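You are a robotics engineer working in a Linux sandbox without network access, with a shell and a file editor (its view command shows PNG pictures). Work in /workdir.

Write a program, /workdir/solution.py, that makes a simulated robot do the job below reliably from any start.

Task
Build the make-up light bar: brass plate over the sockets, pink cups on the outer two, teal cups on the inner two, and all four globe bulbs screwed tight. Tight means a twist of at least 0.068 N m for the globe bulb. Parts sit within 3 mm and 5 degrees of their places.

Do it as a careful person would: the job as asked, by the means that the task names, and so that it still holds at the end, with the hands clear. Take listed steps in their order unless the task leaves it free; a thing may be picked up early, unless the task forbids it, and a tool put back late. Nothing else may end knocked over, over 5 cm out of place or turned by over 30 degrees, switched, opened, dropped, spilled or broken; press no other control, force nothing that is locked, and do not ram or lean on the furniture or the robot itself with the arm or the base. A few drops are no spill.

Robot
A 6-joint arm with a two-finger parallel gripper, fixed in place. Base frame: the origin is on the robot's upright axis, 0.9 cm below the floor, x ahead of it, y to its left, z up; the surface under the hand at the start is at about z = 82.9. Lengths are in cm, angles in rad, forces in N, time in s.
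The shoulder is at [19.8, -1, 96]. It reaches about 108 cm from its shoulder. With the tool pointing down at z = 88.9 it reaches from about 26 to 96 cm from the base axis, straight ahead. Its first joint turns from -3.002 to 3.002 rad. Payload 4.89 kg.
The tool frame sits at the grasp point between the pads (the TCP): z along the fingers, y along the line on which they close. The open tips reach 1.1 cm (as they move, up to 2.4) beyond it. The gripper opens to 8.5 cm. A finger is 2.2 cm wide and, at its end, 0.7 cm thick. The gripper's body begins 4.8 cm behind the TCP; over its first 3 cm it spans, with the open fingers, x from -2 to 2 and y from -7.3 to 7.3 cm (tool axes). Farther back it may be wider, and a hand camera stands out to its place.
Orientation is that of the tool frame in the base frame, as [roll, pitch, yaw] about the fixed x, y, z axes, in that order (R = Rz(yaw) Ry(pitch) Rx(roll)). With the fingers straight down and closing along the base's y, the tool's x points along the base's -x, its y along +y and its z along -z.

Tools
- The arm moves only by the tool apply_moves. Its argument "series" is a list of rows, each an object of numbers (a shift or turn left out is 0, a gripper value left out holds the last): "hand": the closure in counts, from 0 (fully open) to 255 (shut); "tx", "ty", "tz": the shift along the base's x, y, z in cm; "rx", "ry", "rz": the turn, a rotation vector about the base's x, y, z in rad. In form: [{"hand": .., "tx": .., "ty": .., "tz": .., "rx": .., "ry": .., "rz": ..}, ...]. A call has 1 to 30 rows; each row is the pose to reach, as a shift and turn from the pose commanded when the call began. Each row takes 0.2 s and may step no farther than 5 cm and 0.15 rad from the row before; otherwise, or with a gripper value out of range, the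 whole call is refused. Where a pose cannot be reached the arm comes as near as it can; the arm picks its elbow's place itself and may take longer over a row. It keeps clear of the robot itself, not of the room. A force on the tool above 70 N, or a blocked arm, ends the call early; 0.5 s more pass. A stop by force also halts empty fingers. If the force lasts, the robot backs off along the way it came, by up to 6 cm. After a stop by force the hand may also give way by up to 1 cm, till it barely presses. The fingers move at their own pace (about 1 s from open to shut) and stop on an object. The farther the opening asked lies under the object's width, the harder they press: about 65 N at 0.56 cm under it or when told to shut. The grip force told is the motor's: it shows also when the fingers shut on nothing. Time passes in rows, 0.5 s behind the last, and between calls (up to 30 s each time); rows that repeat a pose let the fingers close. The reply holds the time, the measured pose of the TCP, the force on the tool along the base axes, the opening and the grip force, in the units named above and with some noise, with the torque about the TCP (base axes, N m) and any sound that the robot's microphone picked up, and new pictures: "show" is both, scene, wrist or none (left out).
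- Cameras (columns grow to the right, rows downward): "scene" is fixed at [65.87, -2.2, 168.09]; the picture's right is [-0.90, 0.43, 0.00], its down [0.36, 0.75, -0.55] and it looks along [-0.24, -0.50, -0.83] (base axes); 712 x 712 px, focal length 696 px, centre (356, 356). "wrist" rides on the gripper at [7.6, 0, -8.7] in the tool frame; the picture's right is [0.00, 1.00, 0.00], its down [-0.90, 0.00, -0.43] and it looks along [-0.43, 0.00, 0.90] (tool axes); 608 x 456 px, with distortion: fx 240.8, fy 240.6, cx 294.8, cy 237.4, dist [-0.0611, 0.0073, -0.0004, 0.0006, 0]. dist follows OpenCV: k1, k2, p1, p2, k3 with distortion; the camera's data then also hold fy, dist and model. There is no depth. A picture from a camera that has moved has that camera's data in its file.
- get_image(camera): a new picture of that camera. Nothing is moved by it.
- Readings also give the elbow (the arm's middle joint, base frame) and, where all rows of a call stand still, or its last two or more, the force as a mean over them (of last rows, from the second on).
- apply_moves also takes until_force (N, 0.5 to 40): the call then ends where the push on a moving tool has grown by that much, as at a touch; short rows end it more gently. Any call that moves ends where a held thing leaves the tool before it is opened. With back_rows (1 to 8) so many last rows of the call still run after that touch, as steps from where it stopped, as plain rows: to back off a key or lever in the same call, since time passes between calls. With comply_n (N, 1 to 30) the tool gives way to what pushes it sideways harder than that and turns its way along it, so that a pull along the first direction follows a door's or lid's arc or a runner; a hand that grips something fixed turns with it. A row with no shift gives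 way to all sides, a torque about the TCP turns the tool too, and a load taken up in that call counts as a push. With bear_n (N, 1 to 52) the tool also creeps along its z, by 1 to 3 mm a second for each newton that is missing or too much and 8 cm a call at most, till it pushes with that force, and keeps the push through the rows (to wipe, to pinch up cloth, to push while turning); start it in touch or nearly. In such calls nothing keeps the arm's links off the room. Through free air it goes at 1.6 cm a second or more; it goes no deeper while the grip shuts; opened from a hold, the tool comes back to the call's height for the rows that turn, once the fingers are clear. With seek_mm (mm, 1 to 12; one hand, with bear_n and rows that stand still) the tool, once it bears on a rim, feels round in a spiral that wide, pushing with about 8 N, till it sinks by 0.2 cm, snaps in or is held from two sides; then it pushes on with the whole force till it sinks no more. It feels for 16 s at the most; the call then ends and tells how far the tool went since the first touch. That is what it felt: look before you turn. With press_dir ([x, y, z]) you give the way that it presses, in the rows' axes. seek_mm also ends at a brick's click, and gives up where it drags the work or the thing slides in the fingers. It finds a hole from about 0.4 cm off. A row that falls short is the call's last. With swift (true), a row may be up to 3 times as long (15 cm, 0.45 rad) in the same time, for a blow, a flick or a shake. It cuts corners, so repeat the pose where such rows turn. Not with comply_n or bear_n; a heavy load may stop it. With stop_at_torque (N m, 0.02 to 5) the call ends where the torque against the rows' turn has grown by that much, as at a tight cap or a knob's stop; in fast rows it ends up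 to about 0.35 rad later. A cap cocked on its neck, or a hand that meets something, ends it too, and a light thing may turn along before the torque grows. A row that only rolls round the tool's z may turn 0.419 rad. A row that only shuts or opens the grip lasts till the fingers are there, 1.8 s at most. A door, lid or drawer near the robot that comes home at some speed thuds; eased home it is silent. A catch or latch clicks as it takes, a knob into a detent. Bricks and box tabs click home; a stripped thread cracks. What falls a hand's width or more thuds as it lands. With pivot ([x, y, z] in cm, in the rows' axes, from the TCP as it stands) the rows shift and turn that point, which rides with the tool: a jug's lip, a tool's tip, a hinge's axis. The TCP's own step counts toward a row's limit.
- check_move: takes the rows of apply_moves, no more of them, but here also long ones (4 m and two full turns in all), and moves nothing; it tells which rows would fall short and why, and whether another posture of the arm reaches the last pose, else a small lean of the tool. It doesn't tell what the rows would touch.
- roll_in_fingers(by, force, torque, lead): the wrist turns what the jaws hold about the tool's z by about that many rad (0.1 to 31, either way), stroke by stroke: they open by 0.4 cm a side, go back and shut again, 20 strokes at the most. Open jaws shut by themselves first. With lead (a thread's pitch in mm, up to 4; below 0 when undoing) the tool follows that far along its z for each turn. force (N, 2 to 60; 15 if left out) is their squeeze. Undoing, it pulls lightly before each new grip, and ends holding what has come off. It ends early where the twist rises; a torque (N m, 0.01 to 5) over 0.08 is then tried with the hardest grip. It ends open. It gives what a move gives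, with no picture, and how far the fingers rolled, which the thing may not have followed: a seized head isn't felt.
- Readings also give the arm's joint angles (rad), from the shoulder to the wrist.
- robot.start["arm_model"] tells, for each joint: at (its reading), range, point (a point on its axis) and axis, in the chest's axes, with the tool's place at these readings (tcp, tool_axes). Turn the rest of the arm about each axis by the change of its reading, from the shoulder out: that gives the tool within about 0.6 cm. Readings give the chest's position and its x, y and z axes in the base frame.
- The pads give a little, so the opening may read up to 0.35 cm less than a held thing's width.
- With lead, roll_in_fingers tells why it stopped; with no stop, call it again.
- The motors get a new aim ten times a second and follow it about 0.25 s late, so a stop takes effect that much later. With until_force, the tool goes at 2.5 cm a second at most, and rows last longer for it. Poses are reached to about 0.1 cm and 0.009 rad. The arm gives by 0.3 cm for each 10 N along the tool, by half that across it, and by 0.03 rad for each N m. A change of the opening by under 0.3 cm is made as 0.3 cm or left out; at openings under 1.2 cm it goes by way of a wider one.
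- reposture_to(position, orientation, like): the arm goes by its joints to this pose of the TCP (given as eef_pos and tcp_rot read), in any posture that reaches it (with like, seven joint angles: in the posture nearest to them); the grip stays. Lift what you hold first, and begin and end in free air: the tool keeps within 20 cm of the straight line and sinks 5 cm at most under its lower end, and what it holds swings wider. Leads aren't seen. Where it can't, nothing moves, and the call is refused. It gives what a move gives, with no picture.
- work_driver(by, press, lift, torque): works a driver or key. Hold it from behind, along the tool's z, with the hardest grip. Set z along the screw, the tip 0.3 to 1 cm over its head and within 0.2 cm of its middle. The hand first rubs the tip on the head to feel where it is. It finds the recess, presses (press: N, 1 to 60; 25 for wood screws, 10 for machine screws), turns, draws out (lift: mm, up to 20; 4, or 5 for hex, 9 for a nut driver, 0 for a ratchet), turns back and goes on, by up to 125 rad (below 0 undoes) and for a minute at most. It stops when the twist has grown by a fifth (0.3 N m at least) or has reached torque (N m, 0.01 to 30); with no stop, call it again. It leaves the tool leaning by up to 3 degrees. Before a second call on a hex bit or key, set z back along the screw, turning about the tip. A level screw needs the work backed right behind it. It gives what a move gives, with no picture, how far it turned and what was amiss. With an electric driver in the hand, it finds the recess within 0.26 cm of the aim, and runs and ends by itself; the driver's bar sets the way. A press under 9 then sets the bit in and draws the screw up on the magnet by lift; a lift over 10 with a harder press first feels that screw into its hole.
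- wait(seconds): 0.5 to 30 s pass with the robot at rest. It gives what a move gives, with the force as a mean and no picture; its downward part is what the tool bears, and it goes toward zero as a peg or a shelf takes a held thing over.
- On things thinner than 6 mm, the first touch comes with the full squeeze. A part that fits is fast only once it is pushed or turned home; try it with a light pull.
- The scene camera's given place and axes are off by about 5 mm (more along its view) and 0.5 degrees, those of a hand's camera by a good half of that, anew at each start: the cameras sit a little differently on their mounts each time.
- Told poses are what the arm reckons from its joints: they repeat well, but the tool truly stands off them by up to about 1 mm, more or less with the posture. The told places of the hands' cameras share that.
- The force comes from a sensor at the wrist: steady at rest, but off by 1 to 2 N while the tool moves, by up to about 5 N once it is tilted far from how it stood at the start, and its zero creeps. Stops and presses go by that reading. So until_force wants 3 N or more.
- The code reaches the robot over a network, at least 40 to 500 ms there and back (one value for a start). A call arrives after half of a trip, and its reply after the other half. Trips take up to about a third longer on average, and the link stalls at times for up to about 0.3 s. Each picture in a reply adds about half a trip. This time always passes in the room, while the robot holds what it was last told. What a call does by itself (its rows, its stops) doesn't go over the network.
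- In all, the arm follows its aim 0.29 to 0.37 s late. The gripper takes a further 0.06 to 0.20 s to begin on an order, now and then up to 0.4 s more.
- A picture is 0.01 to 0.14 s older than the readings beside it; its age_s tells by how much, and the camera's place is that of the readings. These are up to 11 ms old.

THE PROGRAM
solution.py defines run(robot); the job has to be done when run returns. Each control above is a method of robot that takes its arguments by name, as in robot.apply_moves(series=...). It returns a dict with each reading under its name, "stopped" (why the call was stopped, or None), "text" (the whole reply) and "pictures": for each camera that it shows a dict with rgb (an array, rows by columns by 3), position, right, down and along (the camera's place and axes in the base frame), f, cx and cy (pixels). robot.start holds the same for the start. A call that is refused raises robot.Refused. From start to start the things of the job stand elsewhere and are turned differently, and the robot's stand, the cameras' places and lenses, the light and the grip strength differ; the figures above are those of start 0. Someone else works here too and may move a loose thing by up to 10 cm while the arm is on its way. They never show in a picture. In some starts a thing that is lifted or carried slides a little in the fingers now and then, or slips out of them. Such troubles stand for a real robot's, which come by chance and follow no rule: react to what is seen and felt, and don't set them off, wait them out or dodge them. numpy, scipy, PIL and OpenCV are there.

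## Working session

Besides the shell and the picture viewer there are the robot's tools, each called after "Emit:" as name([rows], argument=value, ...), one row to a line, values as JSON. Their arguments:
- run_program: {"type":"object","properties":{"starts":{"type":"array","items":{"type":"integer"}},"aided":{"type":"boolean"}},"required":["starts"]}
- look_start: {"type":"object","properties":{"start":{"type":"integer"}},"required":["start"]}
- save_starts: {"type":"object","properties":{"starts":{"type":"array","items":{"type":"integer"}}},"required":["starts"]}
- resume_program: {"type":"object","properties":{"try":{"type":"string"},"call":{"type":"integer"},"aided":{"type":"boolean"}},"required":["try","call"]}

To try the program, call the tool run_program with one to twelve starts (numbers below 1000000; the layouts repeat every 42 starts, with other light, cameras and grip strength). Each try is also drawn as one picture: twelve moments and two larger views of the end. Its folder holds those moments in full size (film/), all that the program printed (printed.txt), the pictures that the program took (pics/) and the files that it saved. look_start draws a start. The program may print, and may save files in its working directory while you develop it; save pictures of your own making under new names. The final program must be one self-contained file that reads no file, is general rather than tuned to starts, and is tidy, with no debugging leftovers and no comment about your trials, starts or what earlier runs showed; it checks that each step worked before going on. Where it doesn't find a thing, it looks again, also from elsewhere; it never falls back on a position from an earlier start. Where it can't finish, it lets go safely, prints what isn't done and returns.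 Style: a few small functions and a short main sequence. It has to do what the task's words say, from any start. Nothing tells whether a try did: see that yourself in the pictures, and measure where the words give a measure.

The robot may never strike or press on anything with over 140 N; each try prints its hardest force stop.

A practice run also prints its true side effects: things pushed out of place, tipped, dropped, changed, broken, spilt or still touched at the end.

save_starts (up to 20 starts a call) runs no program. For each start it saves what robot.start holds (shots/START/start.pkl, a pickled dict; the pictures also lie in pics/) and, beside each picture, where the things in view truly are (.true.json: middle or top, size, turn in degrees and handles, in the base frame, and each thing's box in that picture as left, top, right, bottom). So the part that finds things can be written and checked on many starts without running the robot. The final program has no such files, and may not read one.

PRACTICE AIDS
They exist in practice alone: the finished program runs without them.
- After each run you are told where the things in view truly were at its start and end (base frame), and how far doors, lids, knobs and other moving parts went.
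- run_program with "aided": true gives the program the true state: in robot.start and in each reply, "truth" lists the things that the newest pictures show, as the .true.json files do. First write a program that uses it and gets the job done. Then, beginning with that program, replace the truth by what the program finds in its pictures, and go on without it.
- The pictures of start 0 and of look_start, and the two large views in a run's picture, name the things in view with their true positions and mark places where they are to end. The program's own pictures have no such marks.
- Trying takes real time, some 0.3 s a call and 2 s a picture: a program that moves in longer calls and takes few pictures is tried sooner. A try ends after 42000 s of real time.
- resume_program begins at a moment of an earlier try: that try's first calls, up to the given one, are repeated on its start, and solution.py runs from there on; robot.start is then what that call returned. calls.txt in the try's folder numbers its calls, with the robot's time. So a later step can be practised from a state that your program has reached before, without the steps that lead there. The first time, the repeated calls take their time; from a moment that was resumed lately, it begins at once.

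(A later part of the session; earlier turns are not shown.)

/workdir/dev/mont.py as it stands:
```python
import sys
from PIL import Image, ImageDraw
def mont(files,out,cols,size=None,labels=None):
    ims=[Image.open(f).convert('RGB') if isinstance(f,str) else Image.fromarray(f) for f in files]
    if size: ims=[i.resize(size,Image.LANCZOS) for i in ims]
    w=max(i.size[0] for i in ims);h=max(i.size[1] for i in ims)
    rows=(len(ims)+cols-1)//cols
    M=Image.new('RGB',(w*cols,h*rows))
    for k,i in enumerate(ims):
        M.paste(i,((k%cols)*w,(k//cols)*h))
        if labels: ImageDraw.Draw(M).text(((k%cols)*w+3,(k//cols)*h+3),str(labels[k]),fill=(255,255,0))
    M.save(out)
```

```bash
cd /workdir; cat > dev/truth.py <<'E'
import json,pickle,glob,os,numpy as np
def starts(): return sorted(int(os.path.basename(p)) for p in glob.glob('/workdir/shots/*'))
def things(i):
    T=[]
    for c in ('scene','wrist'):
        for t in json.load(open(f'/workdir/shots/{i}/pics/000_{c}.true.json'))['things']:
            if not any(u['name']==t['name'] and u['centre']==t['centre'] for u in T): T.append(t)
    return T
def start(i): return pickle.load(open(f'/workdir/shots/{i}/start.pkl','rb'))
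E
cd dev; python3 -c "
from truth import *
np.set_printoptions(precision=1,suppress=True,linewidth=200)
for i in starts():
    T=things(i)
    p=[t for t in T if 'brass' in t['name']][0]
    B=np.array([t['centre'] for t in T if 'bulb' in t['name']])
    d=B[0,:2]-B[-1,:2]; d/=np.linalg.norm(d)
    a=np.radians(p['yaw']+180); u=np.array([np.cos(a),np.sin(a)])
    if d@u<0:d=-d
    R=np.array([d,[-d[1],d[0]]])
    c=np.array(p['centre'])
    f=lambda q: R@(np.array(q[:2])-c[:2])
    print(i,c,p['yaw'],p['size'],'base',[f(t['centre']) for t in T if 'light bar' in t['name']],'bulb',f(B[0]),[t['size'] for t in T if 'bulb' in t['name']][0],'cups',[(f(t['centre']),t['tilt']) if k==0 else f(t['centre']) for k,t in enumerate([t for t in T if 'cup' in t['name']])][:3],'robot',f([6,0]), 'tcp',f(start(i)['eef_pos']))
" | sed 's/array//g'
```

```text
0 [ 40.6 -57.5  84.9] -167.0 [34.0, 5.6, 1.5] base [([-0.,  9.])] bulb [ 9.2 -9.2] [5.0, 5.0, 7.9] cups [(([37. , 17.4]), 0), ([33. ,  3.4]), ([33. , -9.8])] robot [-20.5  63.9] tcp [-21.9  14.1]
1 [ 39.1 -58.8  83.7] -166.0 [34.0, 5.6, 1.5] base [([0., 9.]), ([9.7, 0. ])] bulb [ 9.2 -9.3] [5.0, 5.0, 7.9] cups [(([37.9, 18.4]), 0), ([33. ,  3.3]), ([33.1, -9.9])] robot [-17.6  65.1] tcp [12.5 35.1]
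2 [ 21.4 -66.1  84.6] 167.0 [34.0, 5.6, 1.5] base [([0., 9.]), ([9.6, 0. ])] bulb [ 9.2 -9.2] [5.0, 5.0, 7.9] cups [(([35.1, 15.1]), 0), ([33. ,  3.3]), ([33. , -9.9])] robot [-29.6  61.1] tcp [ 5.2 21.2]
3 [ 29.9 -62.9  83.7] 179.0 [34.0, 5.6, 1.5] base [] bulb [ 9.2 -9.2] [5.0, 5.0, 7.9] cups [(([37.4, 17.9]), 0), ([33. ,  3.3]), ([33.1, -9.9])] robot [-25.5  62.3] tcp [23.  48.9]
4 [ 16.4 -66.4  83. ] 174.0 [34.0, 5.6, 1.5] base [] bulb [ 9.1 -9.2] [5.0, 5.0, 7.9] cups [(([39.6, 11.5]), 0), ([32.9,  3.4]), ([33. , -9.9])] robot [-17.5  64.9] tcp [-38.3 -11.9]
5 [ 28.9 -65.   83. ] -176.0 [34.0, 5.6, 1.5] base [([-0.,  9.])] bulb [ 9.2 -9.2] [5.0, 5.0, 7.9] cups [(([42.8,  9.8]), 0), ([33. ,  3.3]), ([33. , -9.9])] robot [-18.8  66.3] tcp [-22.2   6.6]
6 [ 42.  -54.1  83.7] -168.0 [34.0, 5.6, 1.5] base [([-0.1,  9. ]), ([ 9.7, -0. ])] bulb [ 9.2 -9.2] [5.0, 5.0, 7.9] cups [(([35.9, 18.8]), 0), ([33. ,  3.3]), ([33. , -9.9])] robot [-23.5  60.6] tcp [ 0.1 29.2]
7 [ 54.1 -48.4  84.8] -150.0 [34.0, 5.6, 1.5] base [([0., 9.]), ([9.7, 0. ])] bulb [ 9.2 -9.3] [5.0, 5.0, 7.9] cups [(([38.7, 14.1]), 17), ([33. ,  3.3]), ([33. , -9.9])] robot [-17.3  66. ] tcp [13.1 23.3]
8 [ 20.7 -68.3  84.2] 175.0 [34.0, 5.6, 1.5] base [([0., 9.])] bulb [ 9.2 -9.2] [5.0, 5.0, 7.9] cups [(([34.7, 13.3]), 28), ([33. ,  3.3]), ([33. , -9.9])] robot [-20.6  66.8] tcp [ 8.1 39.5]
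9 [ 32.7 -63.   83.8] -179.0 [34.0, 5.6, 1.5] base [([0., 9.])] bulb [ 9.3 -9.2] [5.0, 5.0, 7.9] cups [(([37.1, 15.5]), 0), ([33. ,  3.3]), ([33.1, -9.9])] robot [-25.9  63.3] tcp [15.6 33.7]
10 [65.  17.9 84.3] -105.0 [34.0, 5.6, 1.5] base [] bulb [ 9.2 -9.2] [5.0, 5.0, 7.9] cups [(([33.9, 16.6]), 0), ([33.1,  3.2]), ([33. , -9.9])] robot [-32.1  52.6] tcp [-37.3   2.5]
11 [ 40.3 -59.9  84.3] -170.0 [34.0, 5.6, 1.5] base [] bulb [ 9.2 -9.2] [5.0, 5.0, 7.9] cups [(([35.4, 18.5]), 0), ([32.9,  3.2]), ([ 33., -10.])] robot [-23.5  64.9] tcp [-35.8  18.9]
12 [60.1 21.1 84.1] -91.0 [34.0, 5.6, 1.5] base [([-0.1,  9. ]), ([ 9.7, -0. ])] bulb [ 9.2 -9.2] [5.0, 5.0, 7.9] cups [(([36.9, 15.3]), 0), ([33. ,  3.4]), ([33. , -9.8])] robot [-22.7  53.5] tcp [-1.2  5.7]
13 [62.3 -0.1 83.7] -88.0 [34.0, 5.6, 1.5] base [([0., 9.]), ([9.7, 0. ])] bulb [ 9.2 -9.2] [5.0, 5.0, 7.9] cups [(([42.6,  9.2]), 0), ([33. ,  3.3]), ([ 33., -10.])] robot [ 2.2 56.3] tcp [-4.6  5.2]
14 [ 29.  -60.5  84.2] 177.0 [34.0, 5.6, 1.5] base [([-0.,  9.])] bulb [ 9.1 -9.2] [5.0, 5.0, 7.9] cups [(([35.2, 18.4]), 0), ([33. ,  3.2]), ([ 33., -10.])] robot [-25.8  59.4] tcp [-25.3   3.4]
15 [59.8 21.7 83.9] -90.0 [34.0, 5.6, 1.5] base [([0., 9.]), ([ 9.7, -0. ])] bulb [ 9.3 -9.2] [5.0, 5.0, 7.9] cups [(([33.2, 18.4]), 0), ([33.1,  3.3]), ([33.1, -9.9])] robot [-22.1  53.6] tcp [12.3 15.5]
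16 [ 26.3 -63.   83. ] -172.0 [34.0, 5.6, 1.5] base [] bulb [ 9.1 -9.2] [5.0, 5.0, 7.9] cups [(([40.6,  8.7]), 0), ([33. ,  3.3]), ([33. , -9.9])] robot [-10.9  65.3] tcp [27.8 32.2]
17 [ 15.9 -66.1  83.5] 170.0 [34.0, 5.6, 1.5] base [] bulb [ 9.2 -9.2] [5.0, 5.0, 7.9] cups [(([37.1, 16.3]), 0), ([32.9,  3.3]), ([32.9, -9.9])] robot [-21.3  63.3] tcp [17.1 40.3]
18 [66.6 17.8 83.6] -102.0 [34.0, 5.6, 1.5] base [([-0.,  9.]), ([ 9.7, -0. ])] bulb [ 9.3 -9.2] [5.0, 5.0, 7.9] cups [(([34.7, 18.2]), 0), ([33. ,  3.4]), ([33. , -9.9])] robot [-29.7  55.7] tcp [10.3 24.3]
19 [ 26.2 -68.5  84.3] 171.0 [34.0, 5.6, 1.5] base [([-0.1,  9. ]), ([ 9.7, -0. ])] bulb [ 9.2 -9.2] [5.0, 5.0, 7.9] cups [(([39.3, 13.4]), 0), ([33. ,  3.3]), ([33. , -9.9])] robot [-31.1  64.3] tcp [ 4.5 23.6]
20 [ 36.6 -59.8  83.2] 179.0 [34.0, 5.6, 1.5] base [] bulb [ 9.2 -9.1] [5.0, 5.0, 7.9] cups [(([40.9,  9.3]), 0), ([32.9,  3.3]), ([33. , -9.9])] robot [-31.6  59.3] tcp [18.3 43.2]
21 [49.9 47.6 83.7] -78.0 [34.0, 5.6, 1.5] base [([0. , 8.9]), ([ 9.7, -0. ])] bulb [ 9.2 -9.2] [5.0, 5.0, 7.9] cups [(([37.4, 13.5]), 21), ([33. ,  3.3]), ([ 33., -10.])] robot [-37.   53.1] tcp [-0.7 21.6]
22 [ 30.6 -61.4  83.4] -180.0 [34.0, 5.6, 1.5] base [] bulb [ 9.3 -9.1] [5.0, 5.0, 7.9] cups [(([35.3, 13.9]), 24), ([33. ,  3.4]), ([33.1, -9.8])] robot [-24.3  61.5] tcp [-30.3   5.5]
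23 [ 43.  -55.8  84.7] -166.0 [34.0, 5.6, 1.5] base [([0., 9.])] bulb [ 9.2 -9.3] [5.0, 5.0, 7.9] cups [(([39.6, 10.5]), 0), ([33. ,  3.3]), ([ 33.1, -10. ])] robot [-22.1  63.2] tcp [-25.5  17. ]
24 [ 36.3 -61.8  84.4] 179.0 [34.0, 5.6, 1.5] base [([0., 9.]), ([9.7, 0. ])] bulb [ 9.2 -9.2] [5.0, 5.0, 7.9] cups [(([31.9, 15.1]), 0), ([33. ,  3.3]), ([33. , -9.9])] robot [-31.6  61.2] tcp [ 5.4 35.6]
25 [60.6 27.4 83. ] -93.0 [34.0, 5.6, 1.5] base [([0., 9.]), ([ 9.7, -0. ])] bulb [ 9.2 -9.2] [5.0, 5.0, 7.9] cups [(([40.7, 13.1]), 0), ([33. ,  3.3]), ([ 33., -10.])] robot [-30.1  53.2] tcp [-12.8   2.5]
26 [63.  20.7 83.8] -101.0 [34.0, 5.6, 1.5] base [([-0.1,  9. ])] bulb [ 9.2 -9.2] [5.0, 5.0, 7.9] cups [(([35.3, 13.2]), 32), ([33. ,  3.2]), ([33. , -9.9])] robot [-31.5  51.8] tcp [19.8 32.3]
27 [52.2 39.4 84. ] -82.0 [34.0, 5.6, 1.5] base [] bulb [ 9.3 -9.2] [5.0, 5.0, 7.9] cups [(([32.6, 18.3]), 0), ([33. ,  3.3]), ([33. , -9.9])] robot [-32.3  51.4] tcp [-30.3  -6.8]
28 [ 51.6 -37.1  83. ] -134.0 [34.0, 5.6, 1.5] base [([-0.1,  9.1]), ([ 9.7, -0. ])] bulb [ 9.2 -9.2] [5.0, 5.0, 7.9] cups [(([34.5, 13.3]), 31), ([33. ,  3.3]), ([32.9, -9.9])] robot [-4.6 58.6] tcp [ 2.5 20.3]
29 [ 32.3 -60.   83. ] 177.0 [34.0, 5.6, 1.5] base [] bulb [ 9.2 -9.3] [5.0, 5.0, 7.9] cups [(([40.1,  9. ]), 0), ([33. ,  3.2]), ([ 32.9, -10. ])] robot [-29.3  58.6] tcp [-45.1 -18.6]
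30 [57.9 18.  83.1] -55.0 [34.0, 5.6, 1.5] base [([-0.,  9.]), ([ 9.7, -0. ])] bulb [ 9.2 -9.2] [5.0, 5.0, 7.9] cups [(([41.6, 11.1]), 0), ([32.9,  3.2]), ([ 32.9, -10. ])] robot [15.3 52.7] tcp [18.8 14.3]
31 [63.9 13.  84.3] -99.0 [34.0, 5.6, 1.5] base [([0.1, 8.9]), ([ 9.7, -0.1])] bulb [ 9.3 -9.2] [5.0, 5.0, 7.9] cups [(([36.6, 11.2]), 0), ([33. ,  3.3]), ([33.1, -9.9])] robot [-22.   55.1] tcp [-4.2 12.5]
32 [60.7 23.3 83.2] -89.0 [34.0, 5.6, 1.5] base [([-0.,  9.])] bulb [ 9.1 -9.2] [5.0, 5.0, 7.9] cups [(([32.3, 17.9]), 0), ([33. ,  3.3]), ([ 32.9, -10. ])] robot [-22.4  55.1] tcp [-22.4   6.2]
33 [51.  35.7 83.4] -76.0 [34.0, 5.6, 1.5] base [] bulb [ 9.2 -9.2] [5.0, 5.0, 7.9] cups [(([36.1, 14.1]), 21), ([33. ,  3.3]), ([33. , -9.9])] robot [-23.8  52.3] tcp [29.9 32.1]
34 [ 44.2 -60.1  83.8] -172.0 [34.0, 5.6, 1.5] base [([0., 9.]), ([ 9.7, -0. ])] bulb [ 9.2 -9.2] [5.0, 5.0, 7.9] cups [(([32.3, 19. ]), 0), ([33. ,  3.3]), ([32.9, -9.9])] robot [-29.6  64.8] tcp [-14.9  10.9]
35 [67.4 14.4 84.7] -102.0 [34.0, 5.6, 1.5] base [([-0. ,  9.1]), ([9.7, 0. ])] bulb [ 9.1 -9.2] [5.0, 5.0, 7.9] cups [(([30.3, 17.2]), 0), ([33. ,  3.3]), ([32.9, -9.9])] robot [-26.4  57.3] tcp [-2.  12.2]
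36 [63.6 13.2 83.6] -100.0 [34.0, 5.6, 1.5] base [([-0.,  9.])] bulb [ 9.2 -9.2] [5.0, 5.0, 7.9] cups [(([36.3, 12.5]), 30), ([33. ,  3.2]), ([ 32.9, -10. ])] robot [-22.6  54.6] tcp [-26.4   4.6]
37 [53.1 42.8 84.2] -82.0 [34.0, 5.6, 1.5] base [] bulb [ 9.2 -9.1] [5.0, 5.0, 7.9] cups [(([33. ,  9.9]), 0), ([33. ,  3.3]), ([33. , -9.9])] robot [-35.5  52.8] tcp [-37.3  10.5]
38 [ 32.3 -65.1  84.7] 173.0 [34.0, 5.6, 1.5] base [] bulb [ 9.2 -9.2] [5.0, 5.0, 7.9] cups [(([41.4, 15. ]), 0), ([33.1,  3.3]), ([ 33., -10.])] robot [-34.2  61.3] tcp [-42.7 -17. ]
39 [68.9 13.9 83.2] -95.0 [34.0, 5.6, 1.5] base [] bulb [ 9.2 -9.2] [5.0, 5.0, 7.9] cups [(([38.2, 16.5]), 0), ([33. ,  3.4]), ([33. , -9.9])] robot [-19.1  61.5] tcp [28.4 37.4]
40 [ 54.2 -43.1  84.9] -149.0 [34.0, 5.6, 1.5] base [] bulb [ 9.2 -9.2] [5.0, 5.0, 7.9] cups [(([34.3, 17.3]), 0), ([33. ,  3.3]), ([33. , -9.9])] robot [-19.4  61.7] tcp [-38.3  23. ]
41 [ 26.4 -70.6  83.6] 174.0 [34.0, 5.6, 1.5] base [([-0.1,  8.9])] bulb [ 9.2 -9.3] [5.0, 5.0, 7.9] cups [(([31. , 15.9]), 0), ([32.9,  3.3]), ([33. , -9.9])] robot [-27.9  68. ] tcp [ 7.3 41.7]
42 [ 40.6 -57.5  84.9] -167.0 [34.0, 5.6, 1.5] base [([-0.,  9.]), ([9.7, 0.1])] bulb [ 9.2 -9.2] [5.0, 5.0, 7.9] cups [(([37. , 17.4]), 0), ([33. ,  3.4]), ([33. , -9.8])] robot [-20.5  63.9] tcp [-17.  14.]
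43 [ 39.2 -58.8  83.7] -166.0 [34.0, 5.6, 1.5] base [([-0.1,  9. ])] bulb [ 9.2 -9.2] [5.0, 5.0, 7.9] cups [(([37.8, 18.5]), 0), ([32.9,  3.4]), ([33. , -9.8])] robot [-17.8  65.2] tcp [-31.6  22.1]
49 [ 54.1 -48.4  84.8] -150.0 [34.0, 5.6, 1.5] base [([0., 9.]), ([9.7, 0. ])] bulb [ 9.2 -9.3] [5.0, 5.0, 7.9] cups [(([38.7, 14.1]), 17), ([33. ,  3.3]), ([33. , -9.9])] robot [-17.3  66. ] tcp [ 6.6 14.8]
50 [ 20.7 -68.3  84.2] 175.0 [34.0, 5.6, 1.5] base [([0., 9.])] bulb [ 9.2 -9.2] [5.0, 5.0, 7.9] cups [(([34.7, 13.3]), 28), ([33. ,  3.3]), ([33. , -9.9])] robot [-20.6  66.8] tcp [-25.9  10.2]
84 [ 40.6 -57.5  84.9] -167.0 [34.0, 5.6, 1.5] base [([-0.,  9.]), ([9.7, 0.1])] bulb [ 9.2 -9.2] [5.0, 5.0, 7.9] cups [(([37. , 17.4]), 0), ([33. ,  3.4]), ([33. , -9.8])] robot [-20.5  63.9] tcp [ 6.8 27.9]
91 [ 54.1 -48.4  84.8] -150.0 [34.0, 5.6, 1.5] base [] bulb [ 9.2 -9.3] [5.0, 5.0, 7.9] cups [(([38.6, 14.1]), 17), ([33. ,  3.3]), ([33. , -9.9])] robot [-17.3  66. ] tcp [-32.8  21.4]
92 [ 20.7 -68.3  84.2] 175.0 [34.0, 5.6, 1.5] base [] bulb [ 9.2 -9.2] [5.0, 5.0, 7.9] cups [(([34.7, 13.3]), 28), ([33. ,  3.3]), ([33. , -9.9])] robot [-20.6  66.8] tcp [-43.1  -9.6]
133 [ 54.1 -48.4  84.8] -150.0 [34.0, 5.6, 1.5] base [([0., 9.]), ([9.7, 0. ])] bulb [ 9.2 -9.3] [5.0, 5.0, 7.9] cups [(([38.6, 14. ]), 18), ([33. ,  3.3]), ([33. , -9.9])] robot [-17.3  66. ] tcp [17.8 30.2]
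134 [ 20.7 -68.3  84.2] 175.0 [34.0, 5.6, 1.5] base [([0., 9.])] bulb [ 9.2 -9.2] [5.0, 5.0, 7.9] cups [(([34.7, 13.3]), 28), ([33. ,  3.3]), ([33. , -9.9])] robot [-20.6  66.8] tcp [12.4 37. ]
```

```bash
cd /workdir; cat > dev/base.py <<'E'
import numpy as np, cv2, pickle, time
from scipy.spatial.transform import Rotation as Rot
np.set_printoptions(precision=3,suppress=True,linewidth=200)
def down(yaw):
    c,s=np.cos(yaw),np.sin(yaw)
    return np.array([[c,s,0],[s,-c,0],[0,0,-1.]])
def rotof(r): return Rot.from_euler('xyz',r['tcp_rot']).as_matrix()
class Arm:
    def __init__(s,robot):
        s.r=robot; s.last=robot.start; s.log=[]
    @property
    def p(s): return np.array(s.last['eef_pos'])
    @property
    def R(s): return rotof(s.last)
    def call(s,name,**k):
        s.last=getattr(s.r,name)(**k); s.log.append((name,k,s.last)); return s.last
    def go(s,p=None,R=None,hand=None,step=4.,hold=1,rstep=0.14,**k):
        p=s.p if p is None else np.array(p,float); R=s.R if R is None else R
        d=p-s.p; w=Rot.from_matrix(R@s.R.T).as_rotvec()
        n=int(max(1,np.ceil(np.linalg.norm(d)/step),np.ceil(np.linalg.norm(w)/rstep)))
        if n+hold>30:
            s.go(s.p+d/2,Rot.from_rotvec(w/2).as_matrix()@s.R,hand,step,0,rstep,**{a:b for a,b in k.items() if a!='show'})
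            return s.go(p,R,hand,step,hold,rstep,**k)
        rows=[]
        for i in list(range(1,n+1))+[n]*hold:
            r=dict(zip(('tx','ty','tz','rx','ry','rz'),map(float,np.r_[d,w]*i/n)))
            if hand is not None: r['hand']=hand
            rows.append(r)
        return s.call('apply_moves',series=rows,**k)
    def save(s,name='log.pkl'):
        pickle.dump([('start',{},s.r.start)]+s.log,open(name,'wb'))
def brief(r): return ' '.join(f"{k}={r.get(k)}" for k in ('clock','eef_pos','tcp_rot','contact_force','torque','width','gripper_force','stopped'))
def truth(r,name):
    T=r['truth']
    return [t for t in T if name in t['name']]
E
cat > dev/mk.sh <<'E'
#!/bin/bash
cat "$@" > /workdir/solution.py
E
chmod +x dev/mk.sh
cat > dev/e1.py <<'E'

def run(robot):
    import os; print(os.getcwd(), type(robot.start['truth']))
    a=Arm(robot)
    print(robot.start['truth'] if not isinstance(robot.start['truth'],list) else robot.start['truth'][:2])
    c=np.array([40.6,-57.5,84.1]); ang=np.radians(13)
    K=Rot.from_euler('z',ang).as_matrix()
    W=lambda x,y,z: c+K@np.array([x,y,z])
    for (x,y,z,yaw) in [(0,0,30,np.pi),(0,9,12,np.pi),(4.5,9,7,np.pi),(0,0,12,np.pi),(0,0,12,np.pi/2),(1.2,-9.2,12,np.pi/2),(1.2,-9.2,12,np.pi),(33,3.3,12,np.pi),(33,3.3,5,np.pi),(33,9,20,np.pi),(33,9,20,np.pi/2)]:
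        r=a.go(W(x,y,z),down(ang+yaw),show='both' if z==12 else 'wrist')
        print(r['text'])
    for h in (0,30,60,90,120,150,200,255):
        r=a.go(hand=h,hold=4,show='wrist' if h in (0,90,255) else 'none'); print(h,brief(r))
    a.save()
E
dev/mk.sh dev/base.py dev/e1.py
```

```text
(no output)
```

Emit:
run_program(starts=[0], aided=true)

```text
start 0: the program ran to its end; ended at 43 s after 19 calls; force stops 0; side effects: none; picture: runs/005_start0/film.png
truly, at the start (base frame, cm): brass cover plate middle [40.6, -57.5, 84.9], turned -167.0 degrees; fluted socket cup middle [72.6, -32.1, 83.9], turned -151.0 degrees; fluted socket cup middle [71.9, -46.6, 85.1], turned -167.0 degrees; fluted socket cup middle [75.0, -59.5, 85.1], turned -167.0 degrees; fluted socket cup middle [73.4, -53.1, 85.1], turned -167.0 degrees; globe bulb middle [51.7, -64.3, 88.5], turned -167.0 degrees; globe bulb middle [43.9, -66.1, 88.5], turned -167.0 degrees; globe bulb middle [36.1, -68.0, 88.5], turned -167.0 degrees; globe bulb middle [28.3, -69.8, 88.5], turned -167.0 degrees; curling wand switch middle [11.4, -63.4, 87.4], turned to -0.0 degrees (shut 0.0, open 50.0); curling wand middle [1.7, -66.2, 84.8], turned -167.0 degrees; light bar base middle [38.5, -48.7, 86.4], turned -167.0 degrees; rechargeable cell middle [13.7, -73.7, 83.8], turned -147.0 degrees; lavender oil bottle pump middle [-4.0, -78.7, 98.6], slid to -0.0 (shut 0.0, open 1.4); roller drawer middle [14.0, -43.2, 70.8], slid to 0.0 (shut 0.0, open 24.0); lavender oil bottle middle [-3.9, -79.3, 89.6], turned -167.0 degrees
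truly, at the end (base frame, cm): brass cover plate middle [40.6, -57.5, 84.9], turned -167.0 degrees; fluted socket cup middle [72.6, -32.1, 83.9], turned -151.0 degrees; fluted socket cup middle [71.9, -46.6, 85.1], turned -167.0 degrees; fluted socket cup middle [73.4, -53.1, 85.1], turned -167.0 degrees; globe bulb middle [51.7, -64.3, 88.5], turned -167.0 degrees; globe bulb middle [43.9, -66.1, 88.5], turned -167.0 degrees; globe bulb middle [36.1, -68.0, 88.5], turned -167.0 degrees; globe bulb middle [28.3, -69.8, 88.5], turned -167.0 degrees; hair dryer middle [86.7, -51.7, 86.5], turned -167.0 degrees; hair dryer switch middle [90.3, -52.6, 87.7], turned to -0.0 degrees (shut 0.0, open 50.0); roller heater switch middle [80.7, -65.4, 85.7], turned to -0.0 degrees (shut 0.0, open 50.0); light bar work board middle [50.0, -55.2, 84.6], turned -167.0 degrees; hot roller middle [96.0, -52.0, 85.9], turned 13.0 degrees; wide middle drawer middle [62.9, -31.5, 72.6], slid to 0.0 (shut 0.0, open 24.0); roller heater lid middle [89.6, -70.4, 93.1], turned to -0.0 degrees (shut 0.0, open 95.0); wax warmer middle [67.5, -74.7, 86.7], turned -167.0 degrees
truly, parts that move: curling wand switch turns from 0 (shut) to 50 (open) degrees: -0 at the start, -0 to -0 on the way, -0 at the end; lavender oil bottle pump slides from 0 (shut) to 14 (open) mm: -0 at the start, -0 to -0 on the way, -0 at the end; roller drawer slides from 0 (shut) to 240 (open) mm: 0 at the start, 0 to 0 on the way, 0 at the end; nail lamp button slides from 0 (shut) to 3 (open) mm: -0 at the start, -0 to -0 on the way, -0 at the end; wax heat dial turns from 0 (shut) to 140 (open) degrees: 0 at the start, 0 to 0 on the way, 0 at the end; wide middle drawer slides from 0 (shut) to 240 (open) mm: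 0 at the start, 0 to 0 on the way, 0 at the end; hair dryer switch turns from 0 (shut) to 50 (open) degrees: -0 at the start, -0 to -0 on the way, -0 at the end; roller heater switch turns from 0 (shut) to 50 (open) degrees: -0 at the start, -0 to -0 on the way, -0 at the end
es: [-0.785, 0.853, 0.0, 0.993, 1.85, 1.567, -1.014]
elbow: [29.12, -22.11, 124.01]
joints allow a turn about the tool's z of: [4.014, -1.92]
chest position: [-0.01, 0.01, 96.01]
chest axes: [[1.0, 0.0, 0.0], [0.0, 1.0, 0.0], [0.0, 0.0, 1.0]]
clock: 23.0
eef_pos: [70.73, -41.25, 104.09]
tcp_rot: [-3.14, 0.003, -2.911]
contact_force: [-0.2, -0.6, -0.4]
torque: [0.06, -0.02, -0.01]
width: 8.51
gripper_force: 0.0
joint angles: [-0.744, 0.667, 0.0, 0.932, 1.604, 1.569, -0.974]
elbow: [25.82, -17.3, 129.39]
joints allow a turn about the tool's z of: [4.014, -2.094]
chest position: [-0.01, 0.01, 96.01]
chest axes: [[1.0, 0.0, 0.0], [0.0, 1.0, 0.0], [0.0, 0.0, 1.0]]
clock: 26.5
eef_pos: [70.72, -41.38, 104.1]
tcp_rot: [3.141, -0.002, 1.791]
contact_force: [-0.3, 0.0, 0.1]
torque: [0.01, -0.02, 0.01]
width: 8.51
gripper_force: 0.0
joint angles: [-0.744, 0.674, 0.0, 0.922, 1.593, 1.571, 0.606]
elbow: [26.0, -17.4, 129.2]
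joints allow a turn about the tool's z of: [2.443, -3.665]
chest position: [-0.01, 0.01, 96.01]
chest axes: [[1.0, 0.0, 0.0], [0.0, 1.0, 0.0], [0.0, 0.0, 1.0]]
0 clock=28.3 eef_pos=[70.72, -41.38, 104.1] tcp_rot=[-3.141, -0.002, 1.793] contact_force=[-0.3, 0.4, 0.1] torque=[-0.05, -0.02, 0.0] width=8.51 gripper_force=0.0 stopped=None
30 clock=30.6 eef_pos=[70.72, -41.38, 104.1] tcp_rot=[-3.141, -0.002, 1.793] contact_force=[0.0, 0.0, 0.0] torque=[0.01, 0.01, 0.01] width=7.52 gripper_force=0.0 stopped=None
60 clock=32.8 eef_pos=[70.72, -41.38, 104.1] tcp_rot=[-3.141, -0.002, 1.793] contact_force=[0.0, -0.1, 0.2] torque=[0.02, 0.02, 0.01] width=6.53 gripper_force=0.1 stopped=None
90 clock=34.7 eef_pos=[70.72, -41.38, 104.1] tcp_rot=[-3.141, -0.002, 1.793] contact_force=[-0.2, 0.0, 0.1] torque=[0.01, -0.01, 0.01] width=5.52 gripper_force=0.1 stopped=None
120 clock=37.0 eef_pos=[70.72, -41.38, 104.11] tcp_rot=[-3.141, -0.002, 1.793] contact_force=[-0.1, 0.2, 0.3] torque=[0.0, 0.01, 0.01] width=4.51 gripper_force=0.1 stopped=None
150 clock=39.2 eef_pos=[70.73, -41.38, 104.11] tcp_rot=[-3.141, -0.002, 1.793] contact_force=[-0.2, 0.0, 0.0] torque=[0.0, 0.0, 0.0] width=3.52 gripper_force=0.1 stopped=None
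200 clock=41.1 eef_pos=[70.73, -41.38, 104.11] tcp_rot=[-3.141, -0.002, 1.793] contact_force=[-0.1, 0.2, 0.1] torque=[-0.02, 0.01, 0.02] width=1.84 gripper_force=0.0 stopped=None
255 clock=43.3 eef_pos=[70.73, -41.38, 104.12] tcp_rot=[-3.141, -0.002, 1.793] contact_force=[-0.1, -0.1, 0.1] torque=[0.02, 0.01, 0.01] width=0.0 gripper_force=47.8 stopped=None
```

```bash
cd /workdir; ls runs/005_start0 runs/005_start0/pics; head -c 2500 runs/005_start0/printed.txt; cat runs/005_start0/calls.txt; cd dev; python3 -c "
from mont import *
import glob
f=sorted(glob.glob('../runs/005_start0/pics/*wrist.png'))
mont(f[1:13],'m1.png',3,None,f[1:13])
"
```

```text
runs/005_start0:
calls.txt
film
film.png
log.pkl
pics
printed.txt
solution.py

runs/005_start0/pics:
000_scene.json
000_scene.png
000_wrist.json
000_wrist.png
001_wrist.json
001_wrist.png
002_scene.json
002_scene.png
002_wrist.json
002_wrist.png
003_wrist.json
003_wrist.png
004_scene.json
004_scene.png
004_wrist.json
004_wrist.png
005_scene.json
005_scene.png
005_wrist.json
005_wrist.png
006_scene.json
006_scene.png
006_wrist.json
006_wrist.png
007_scene.json
007_scene.png
007_wrist.json
007_wrist.png
008_scene.json
008_scene.png
008_wrist.json
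008_wrist.png
009_wrist.json
009_wrist.png
010_wrist.json
010_wrist.png
011_wrist.json
011_wrist.png
013_wrist.json
013_wrist.png
017_wrist.json
017_wrist.png
022_wrist.json
022_wrist.png
/workdir/runs/005_start0 <class 'list'>
[{'name': 'brass cover plate', 'centre': [40.6, -57.5, 84.9], 'size': [34.0, 5.6, 1.5], 'yaw': -167.0, 'tilt': 0, 'foot_top_z': [84.1, 85.6]}, {'name': 'fluted socket cup', 'centre': [72.6, -32.1, 83.9], 'size': [4.3, 4.3, 2.0], 'yaw': -151.0, 'tilt': 0, 'foot_top_z': [82.9, 84.9]}]
clock: 2.4
eef_pos: [40.64, -57.47, 114.07]
tcp_rot: [-3.138, -0.002, -2.913]
contact_force: [-0.1, -0.4, 0.2]
torque: [0.03, -0.01, 0.01]
width: 8.51
gripper_force: 0.1
joint angles: [-1.229, 0.401, 0.0, 1.089, 1.494, 1.574, -1.456]
elbow: [12.21, -15.41, 135.1]
joints allow a turn about the tool's z of: [4.363, -1.571]
chest position: [-0.01, -0.0, 96.01]
chest axes: [[1.0, 0.0001, 0.0], [-0.0001, 1.0, 0.0], [0.0, 0.0, 1.0]]
clock: 4.6
eef_pos: [38.55, -48.72, 96.19]
tcp_rot: [-3.14, -0.002, -2.914]
contact_force: [0.0, -0.9, 0.5]
torque: [0.11, 0.01, 0.01]
width: 8.51
gripper_force: 0.0
joint angles: [-1.211, 0.274, 0.0, 1.733, 2.007, 1.573, -1.44]
elbow: [10.72, -10.51, 136.91]
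joints allow a turn about the tool's z of: [4.363, -1.571]
chest position: [-0.01, 0.01, 96.01]
chest axes: [[1.0, 0.0, 0.0], [0.0, 1.0, 0.0], [0.0, 0.0, 1.0]]
clock: 6.1
eef_pos: [42.93, -47.75, 91.05]
tcp_rot: [3.135, 0.003, -2.915]
contact_force: [0.1, -0.3, 0.1]
torque: [0.03, 0.02, 0.01]
width: 8.51
gripper_force: 0.0
joint angles: [-1.138, 0.372, 0.0, 1.744, 2.108, 1.566, -1.367]
elbow: [13.1, -13.69, 135.6]
joints allow a turn about the tool's z of: [4.363, -1.571]
chest position: [-0.01, 0.01, 96.01]
chest axes: [[1.0, 0.0, 0.0], [0.0, 1.0, 0.0], [0.0, 0.0, 1.0]]
clock: 7.8
eef_pos: [40.6, -57.46, 96.11]
tcp_rot: [-3.14, -0.002, -2.915]
contact_force: [0.1, -0.2, -0.5]
torque: [0.04, 0.01, 0.02]
width: 8.51
gripper_force: 0.0
joint angles: [-1.229, 0.463, 0.0, 1.466, 1.93, 1.573, -1.457]
elbow: [13.0, -17.69, 134.01]
joints allow a turn about the tool's z of: [4.363, -1.571]
chest position: [-0.01, 0.01, 96.01]
chest axes: [[1.0, -0.0001, 0.0], [0.0001, 1.0, 0.0], [0.0, 0.0, 1.0]]
clock: 11.3
eef_pos: [40.61, -57.54, 96.09]
tcp_rot: [-3.14, 0.002, 1.798]
contact_force: [0.0, 0.0, 0.2]
torque: [0.0, 0.01, 0.01]
width: 8.51
gripper_force: 0.0
joint angles: [-1.23, 0.464, 0.0, 1.464, 1.93, 1.573, 0.113]
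elbow: [13.0, -17.69, 134.01]
joints allow a turn about the tool's z of: [2.793, -3.142]
chest position: [-0.01, 0.01, 96.01]
chest axes: [[1.0, 0.0, 0.0], [0.0, 1.0, 0.0], [0.0, 0.0, 1.0]]
clock: 13.0
eef_pos: [43.8, -66.2, 96.07]
tcp_rot: [-3.14, 0.0, 1.71 2.4 s apply_moves
2 4.6 s apply_moves
3 6.1 s apply_moves
4 7.8 s apply_moves
5 11.3 s apply_moves
6 13.0 s apply_moves
7 16.5 s apply_moves
8 19.5 s apply_moves
9 21.0 s apply_moves
10 23.0 s apply_moves
11 26.5 s apply_moves
12 28.3 s apply_moves
13 30.6 s apply_moves
14 32.8 s apply_moves
15 34.7 s apply_moves
16 37.0 s apply_moves
17 39.2 s apply_moves
18 41.1 s apply_moves
19 43.3 s apply_moves
```

View /workdir/dev/m1.png

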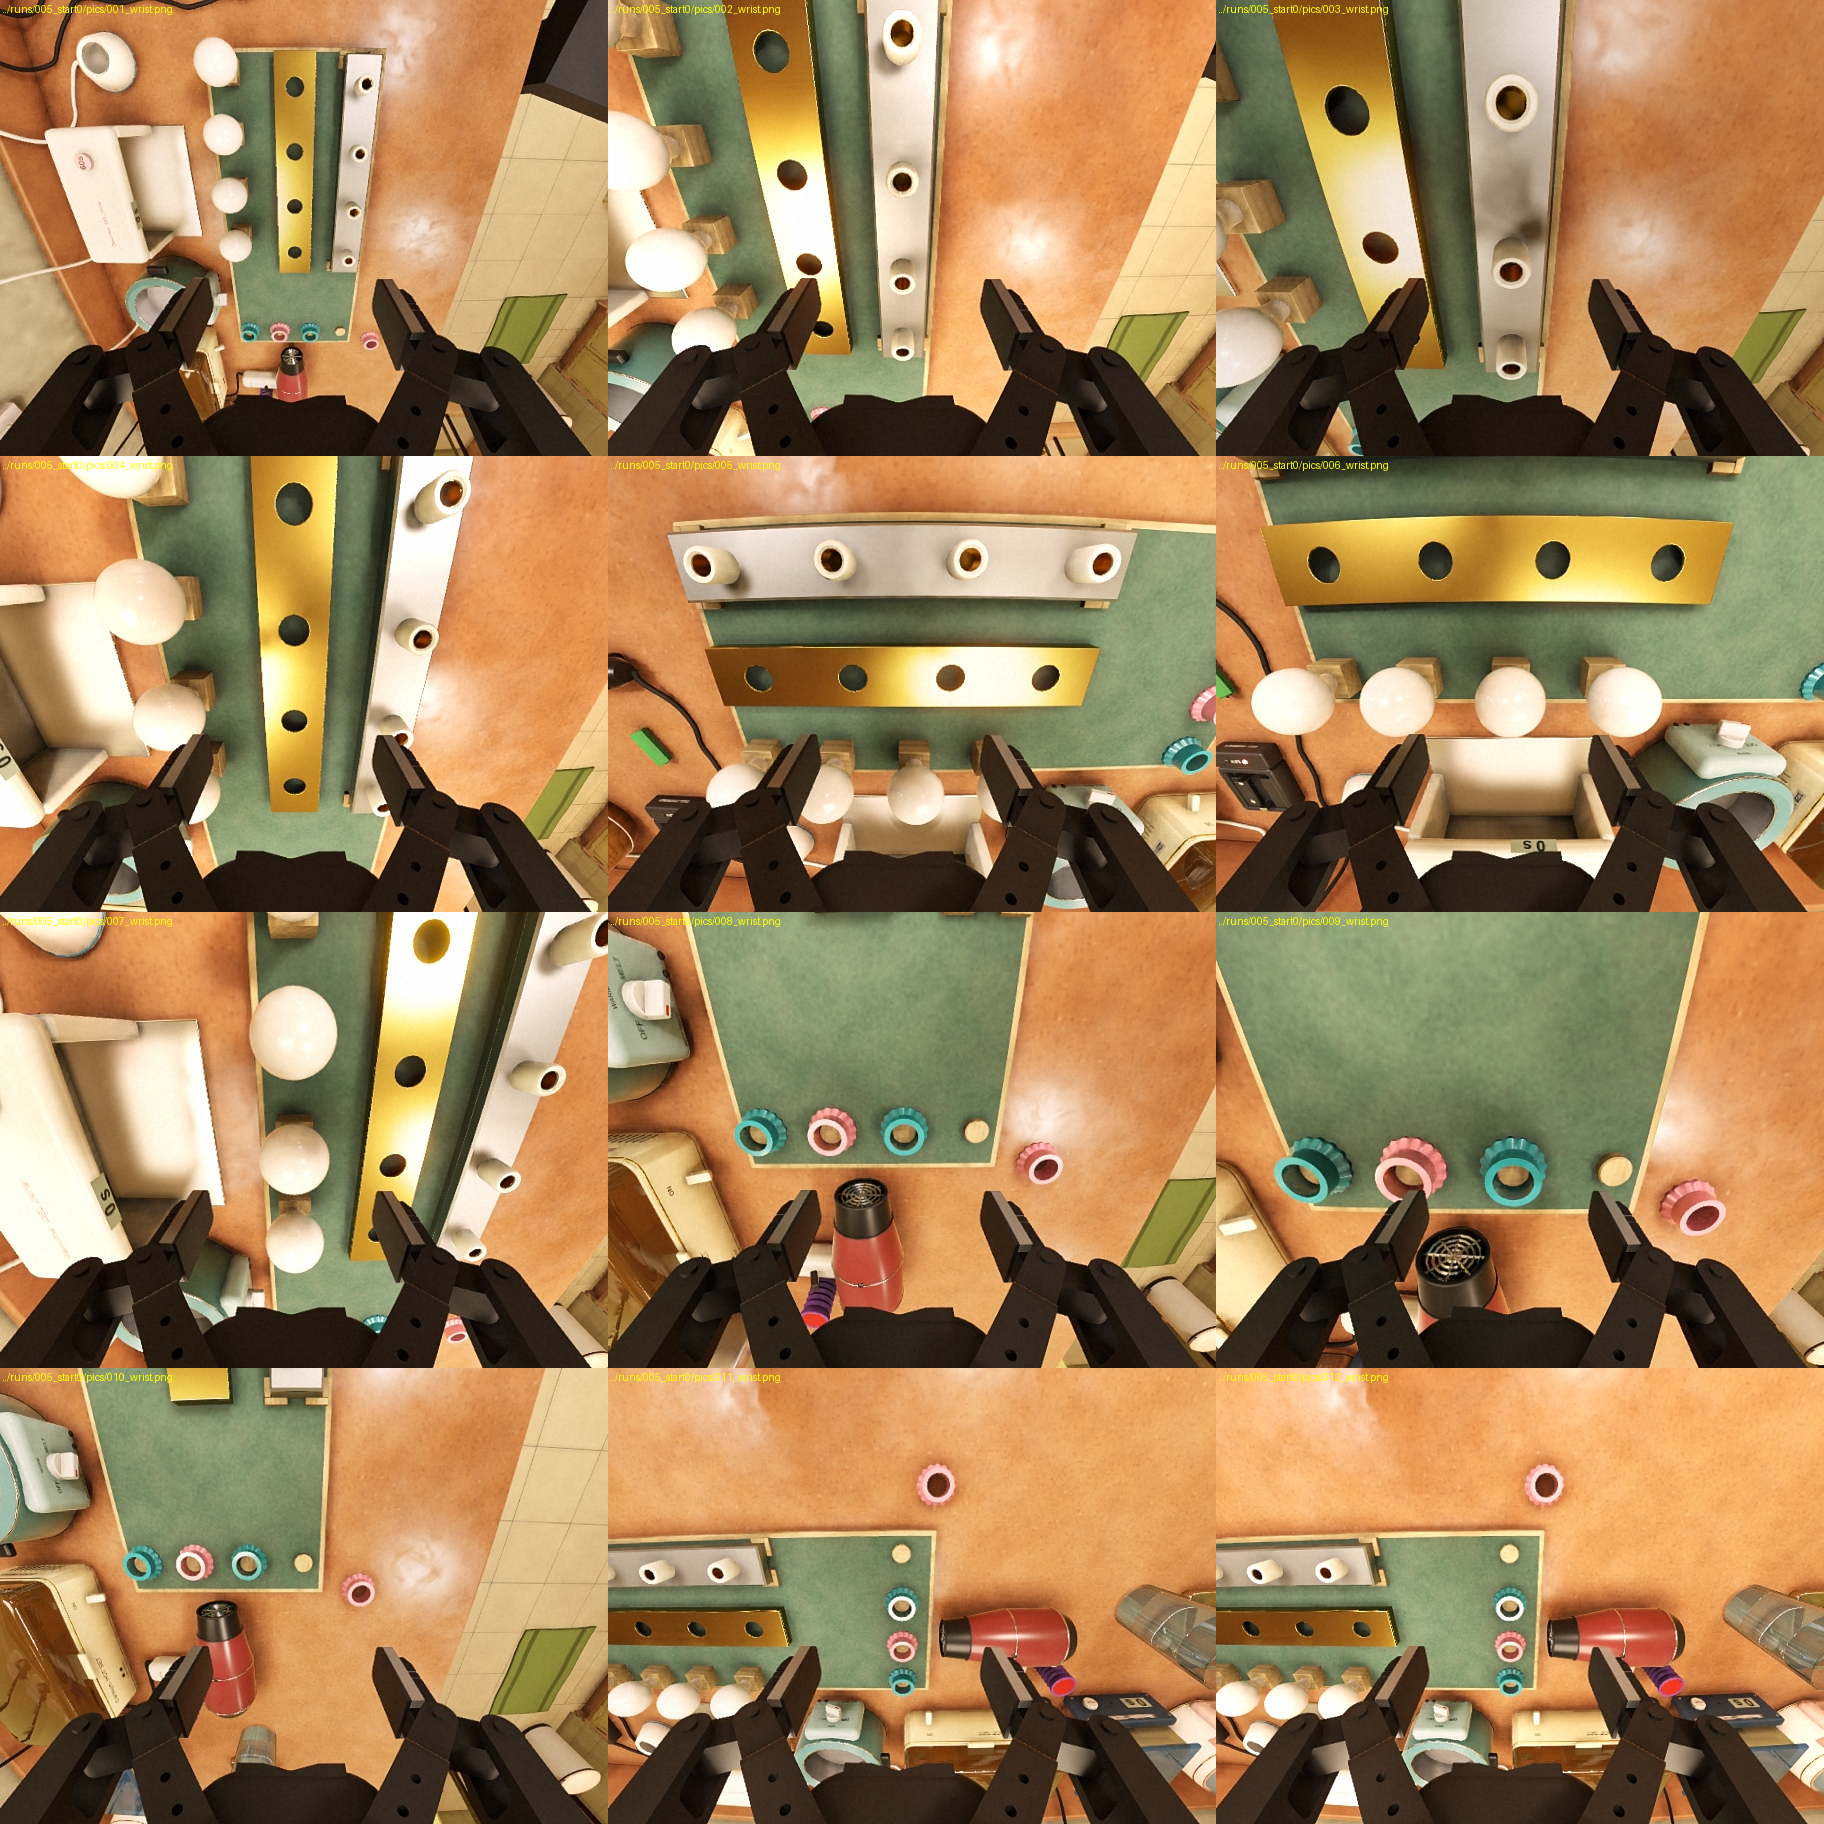

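```bash
cd /workdir/dev; cat > geo.py <<'E'
import numpy as np, cv2, pickle
def axes(p): return np.array([p['right'],p['down'],p['along']],float)
def project(p,X):
    X=np.asarray(X,float); c=(X-p['position'])@axes(p).T
    x,y=c[...,0]/c[...,2],c[...,1]/c[...,2]
    k1,k2,p1,p2,k3=p.get('dist',np.zeros(5))
    r=x*x+y*y; g=1+r*(k1+r*(k2+r*k3))
    return np.stack([p['cx']+p['f']*(x*g+2*p1*x*y+p2*(r+2*x*x)),p['cy']+p.get('fy',p['f'])*(y*g+p1*(r+2*y*y)+2*p2*x*y)],-1)
def ortho(p,o,ex,ey,w,h,res):
    u,v=np.meshgrid(np.arange(-w/2,w/2,res),np.arange(-h/2,h/2,res))
    X=np.array(o)+u[...,None]*ex+v[...,None]*ey
    q=project(p,X).astype(np.float32)
    return cv2.remap(p['rgb'],q[...,0],q[...,1],cv2.INTER_CUBIC)
E
python3 -c "
from mont import *
from geo import *
L=pickle.load(open('../runs/005_start0/log.pkl','rb'))
P=lambda i:L[i][2]['pictures']['wrist']
def crop(i,x,y,s=60): return cv2.resize(P(i)['rgb'][y-s:y+s,x-s:x+s],None,fx=5,fy=5,interpolation=cv2.INTER_CUBIC)
mont([crop(3,296,102),crop(3,296,272),crop(9,296,262),crop(9,476,296),crop(9,98,262),crop(3,70,300),crop(4,440,60),crop(10,280,60),crop(2,100,230)],'m1.png',3)
a=np.radians(13);ex=np.array([np.cos(a),np.sin(a),0]);ey=np.array([np.sin(a),-np.cos(a),0])
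mont([ortho(P(5),[38.55,-48.72,88.7],ex,ey,36,8,.02),ortho(P(6),[40.6,-57.5,85.6],ex,ey,36,8,.02),ortho(P(5),[38.55,-48.72,86.1],ex,ey,36,8,.02),ortho(P(9),[72.65,-49.85,86.1],ey,-ex,36,8,.02)],'m2.png',1)
"
```

```text
(no output)
```

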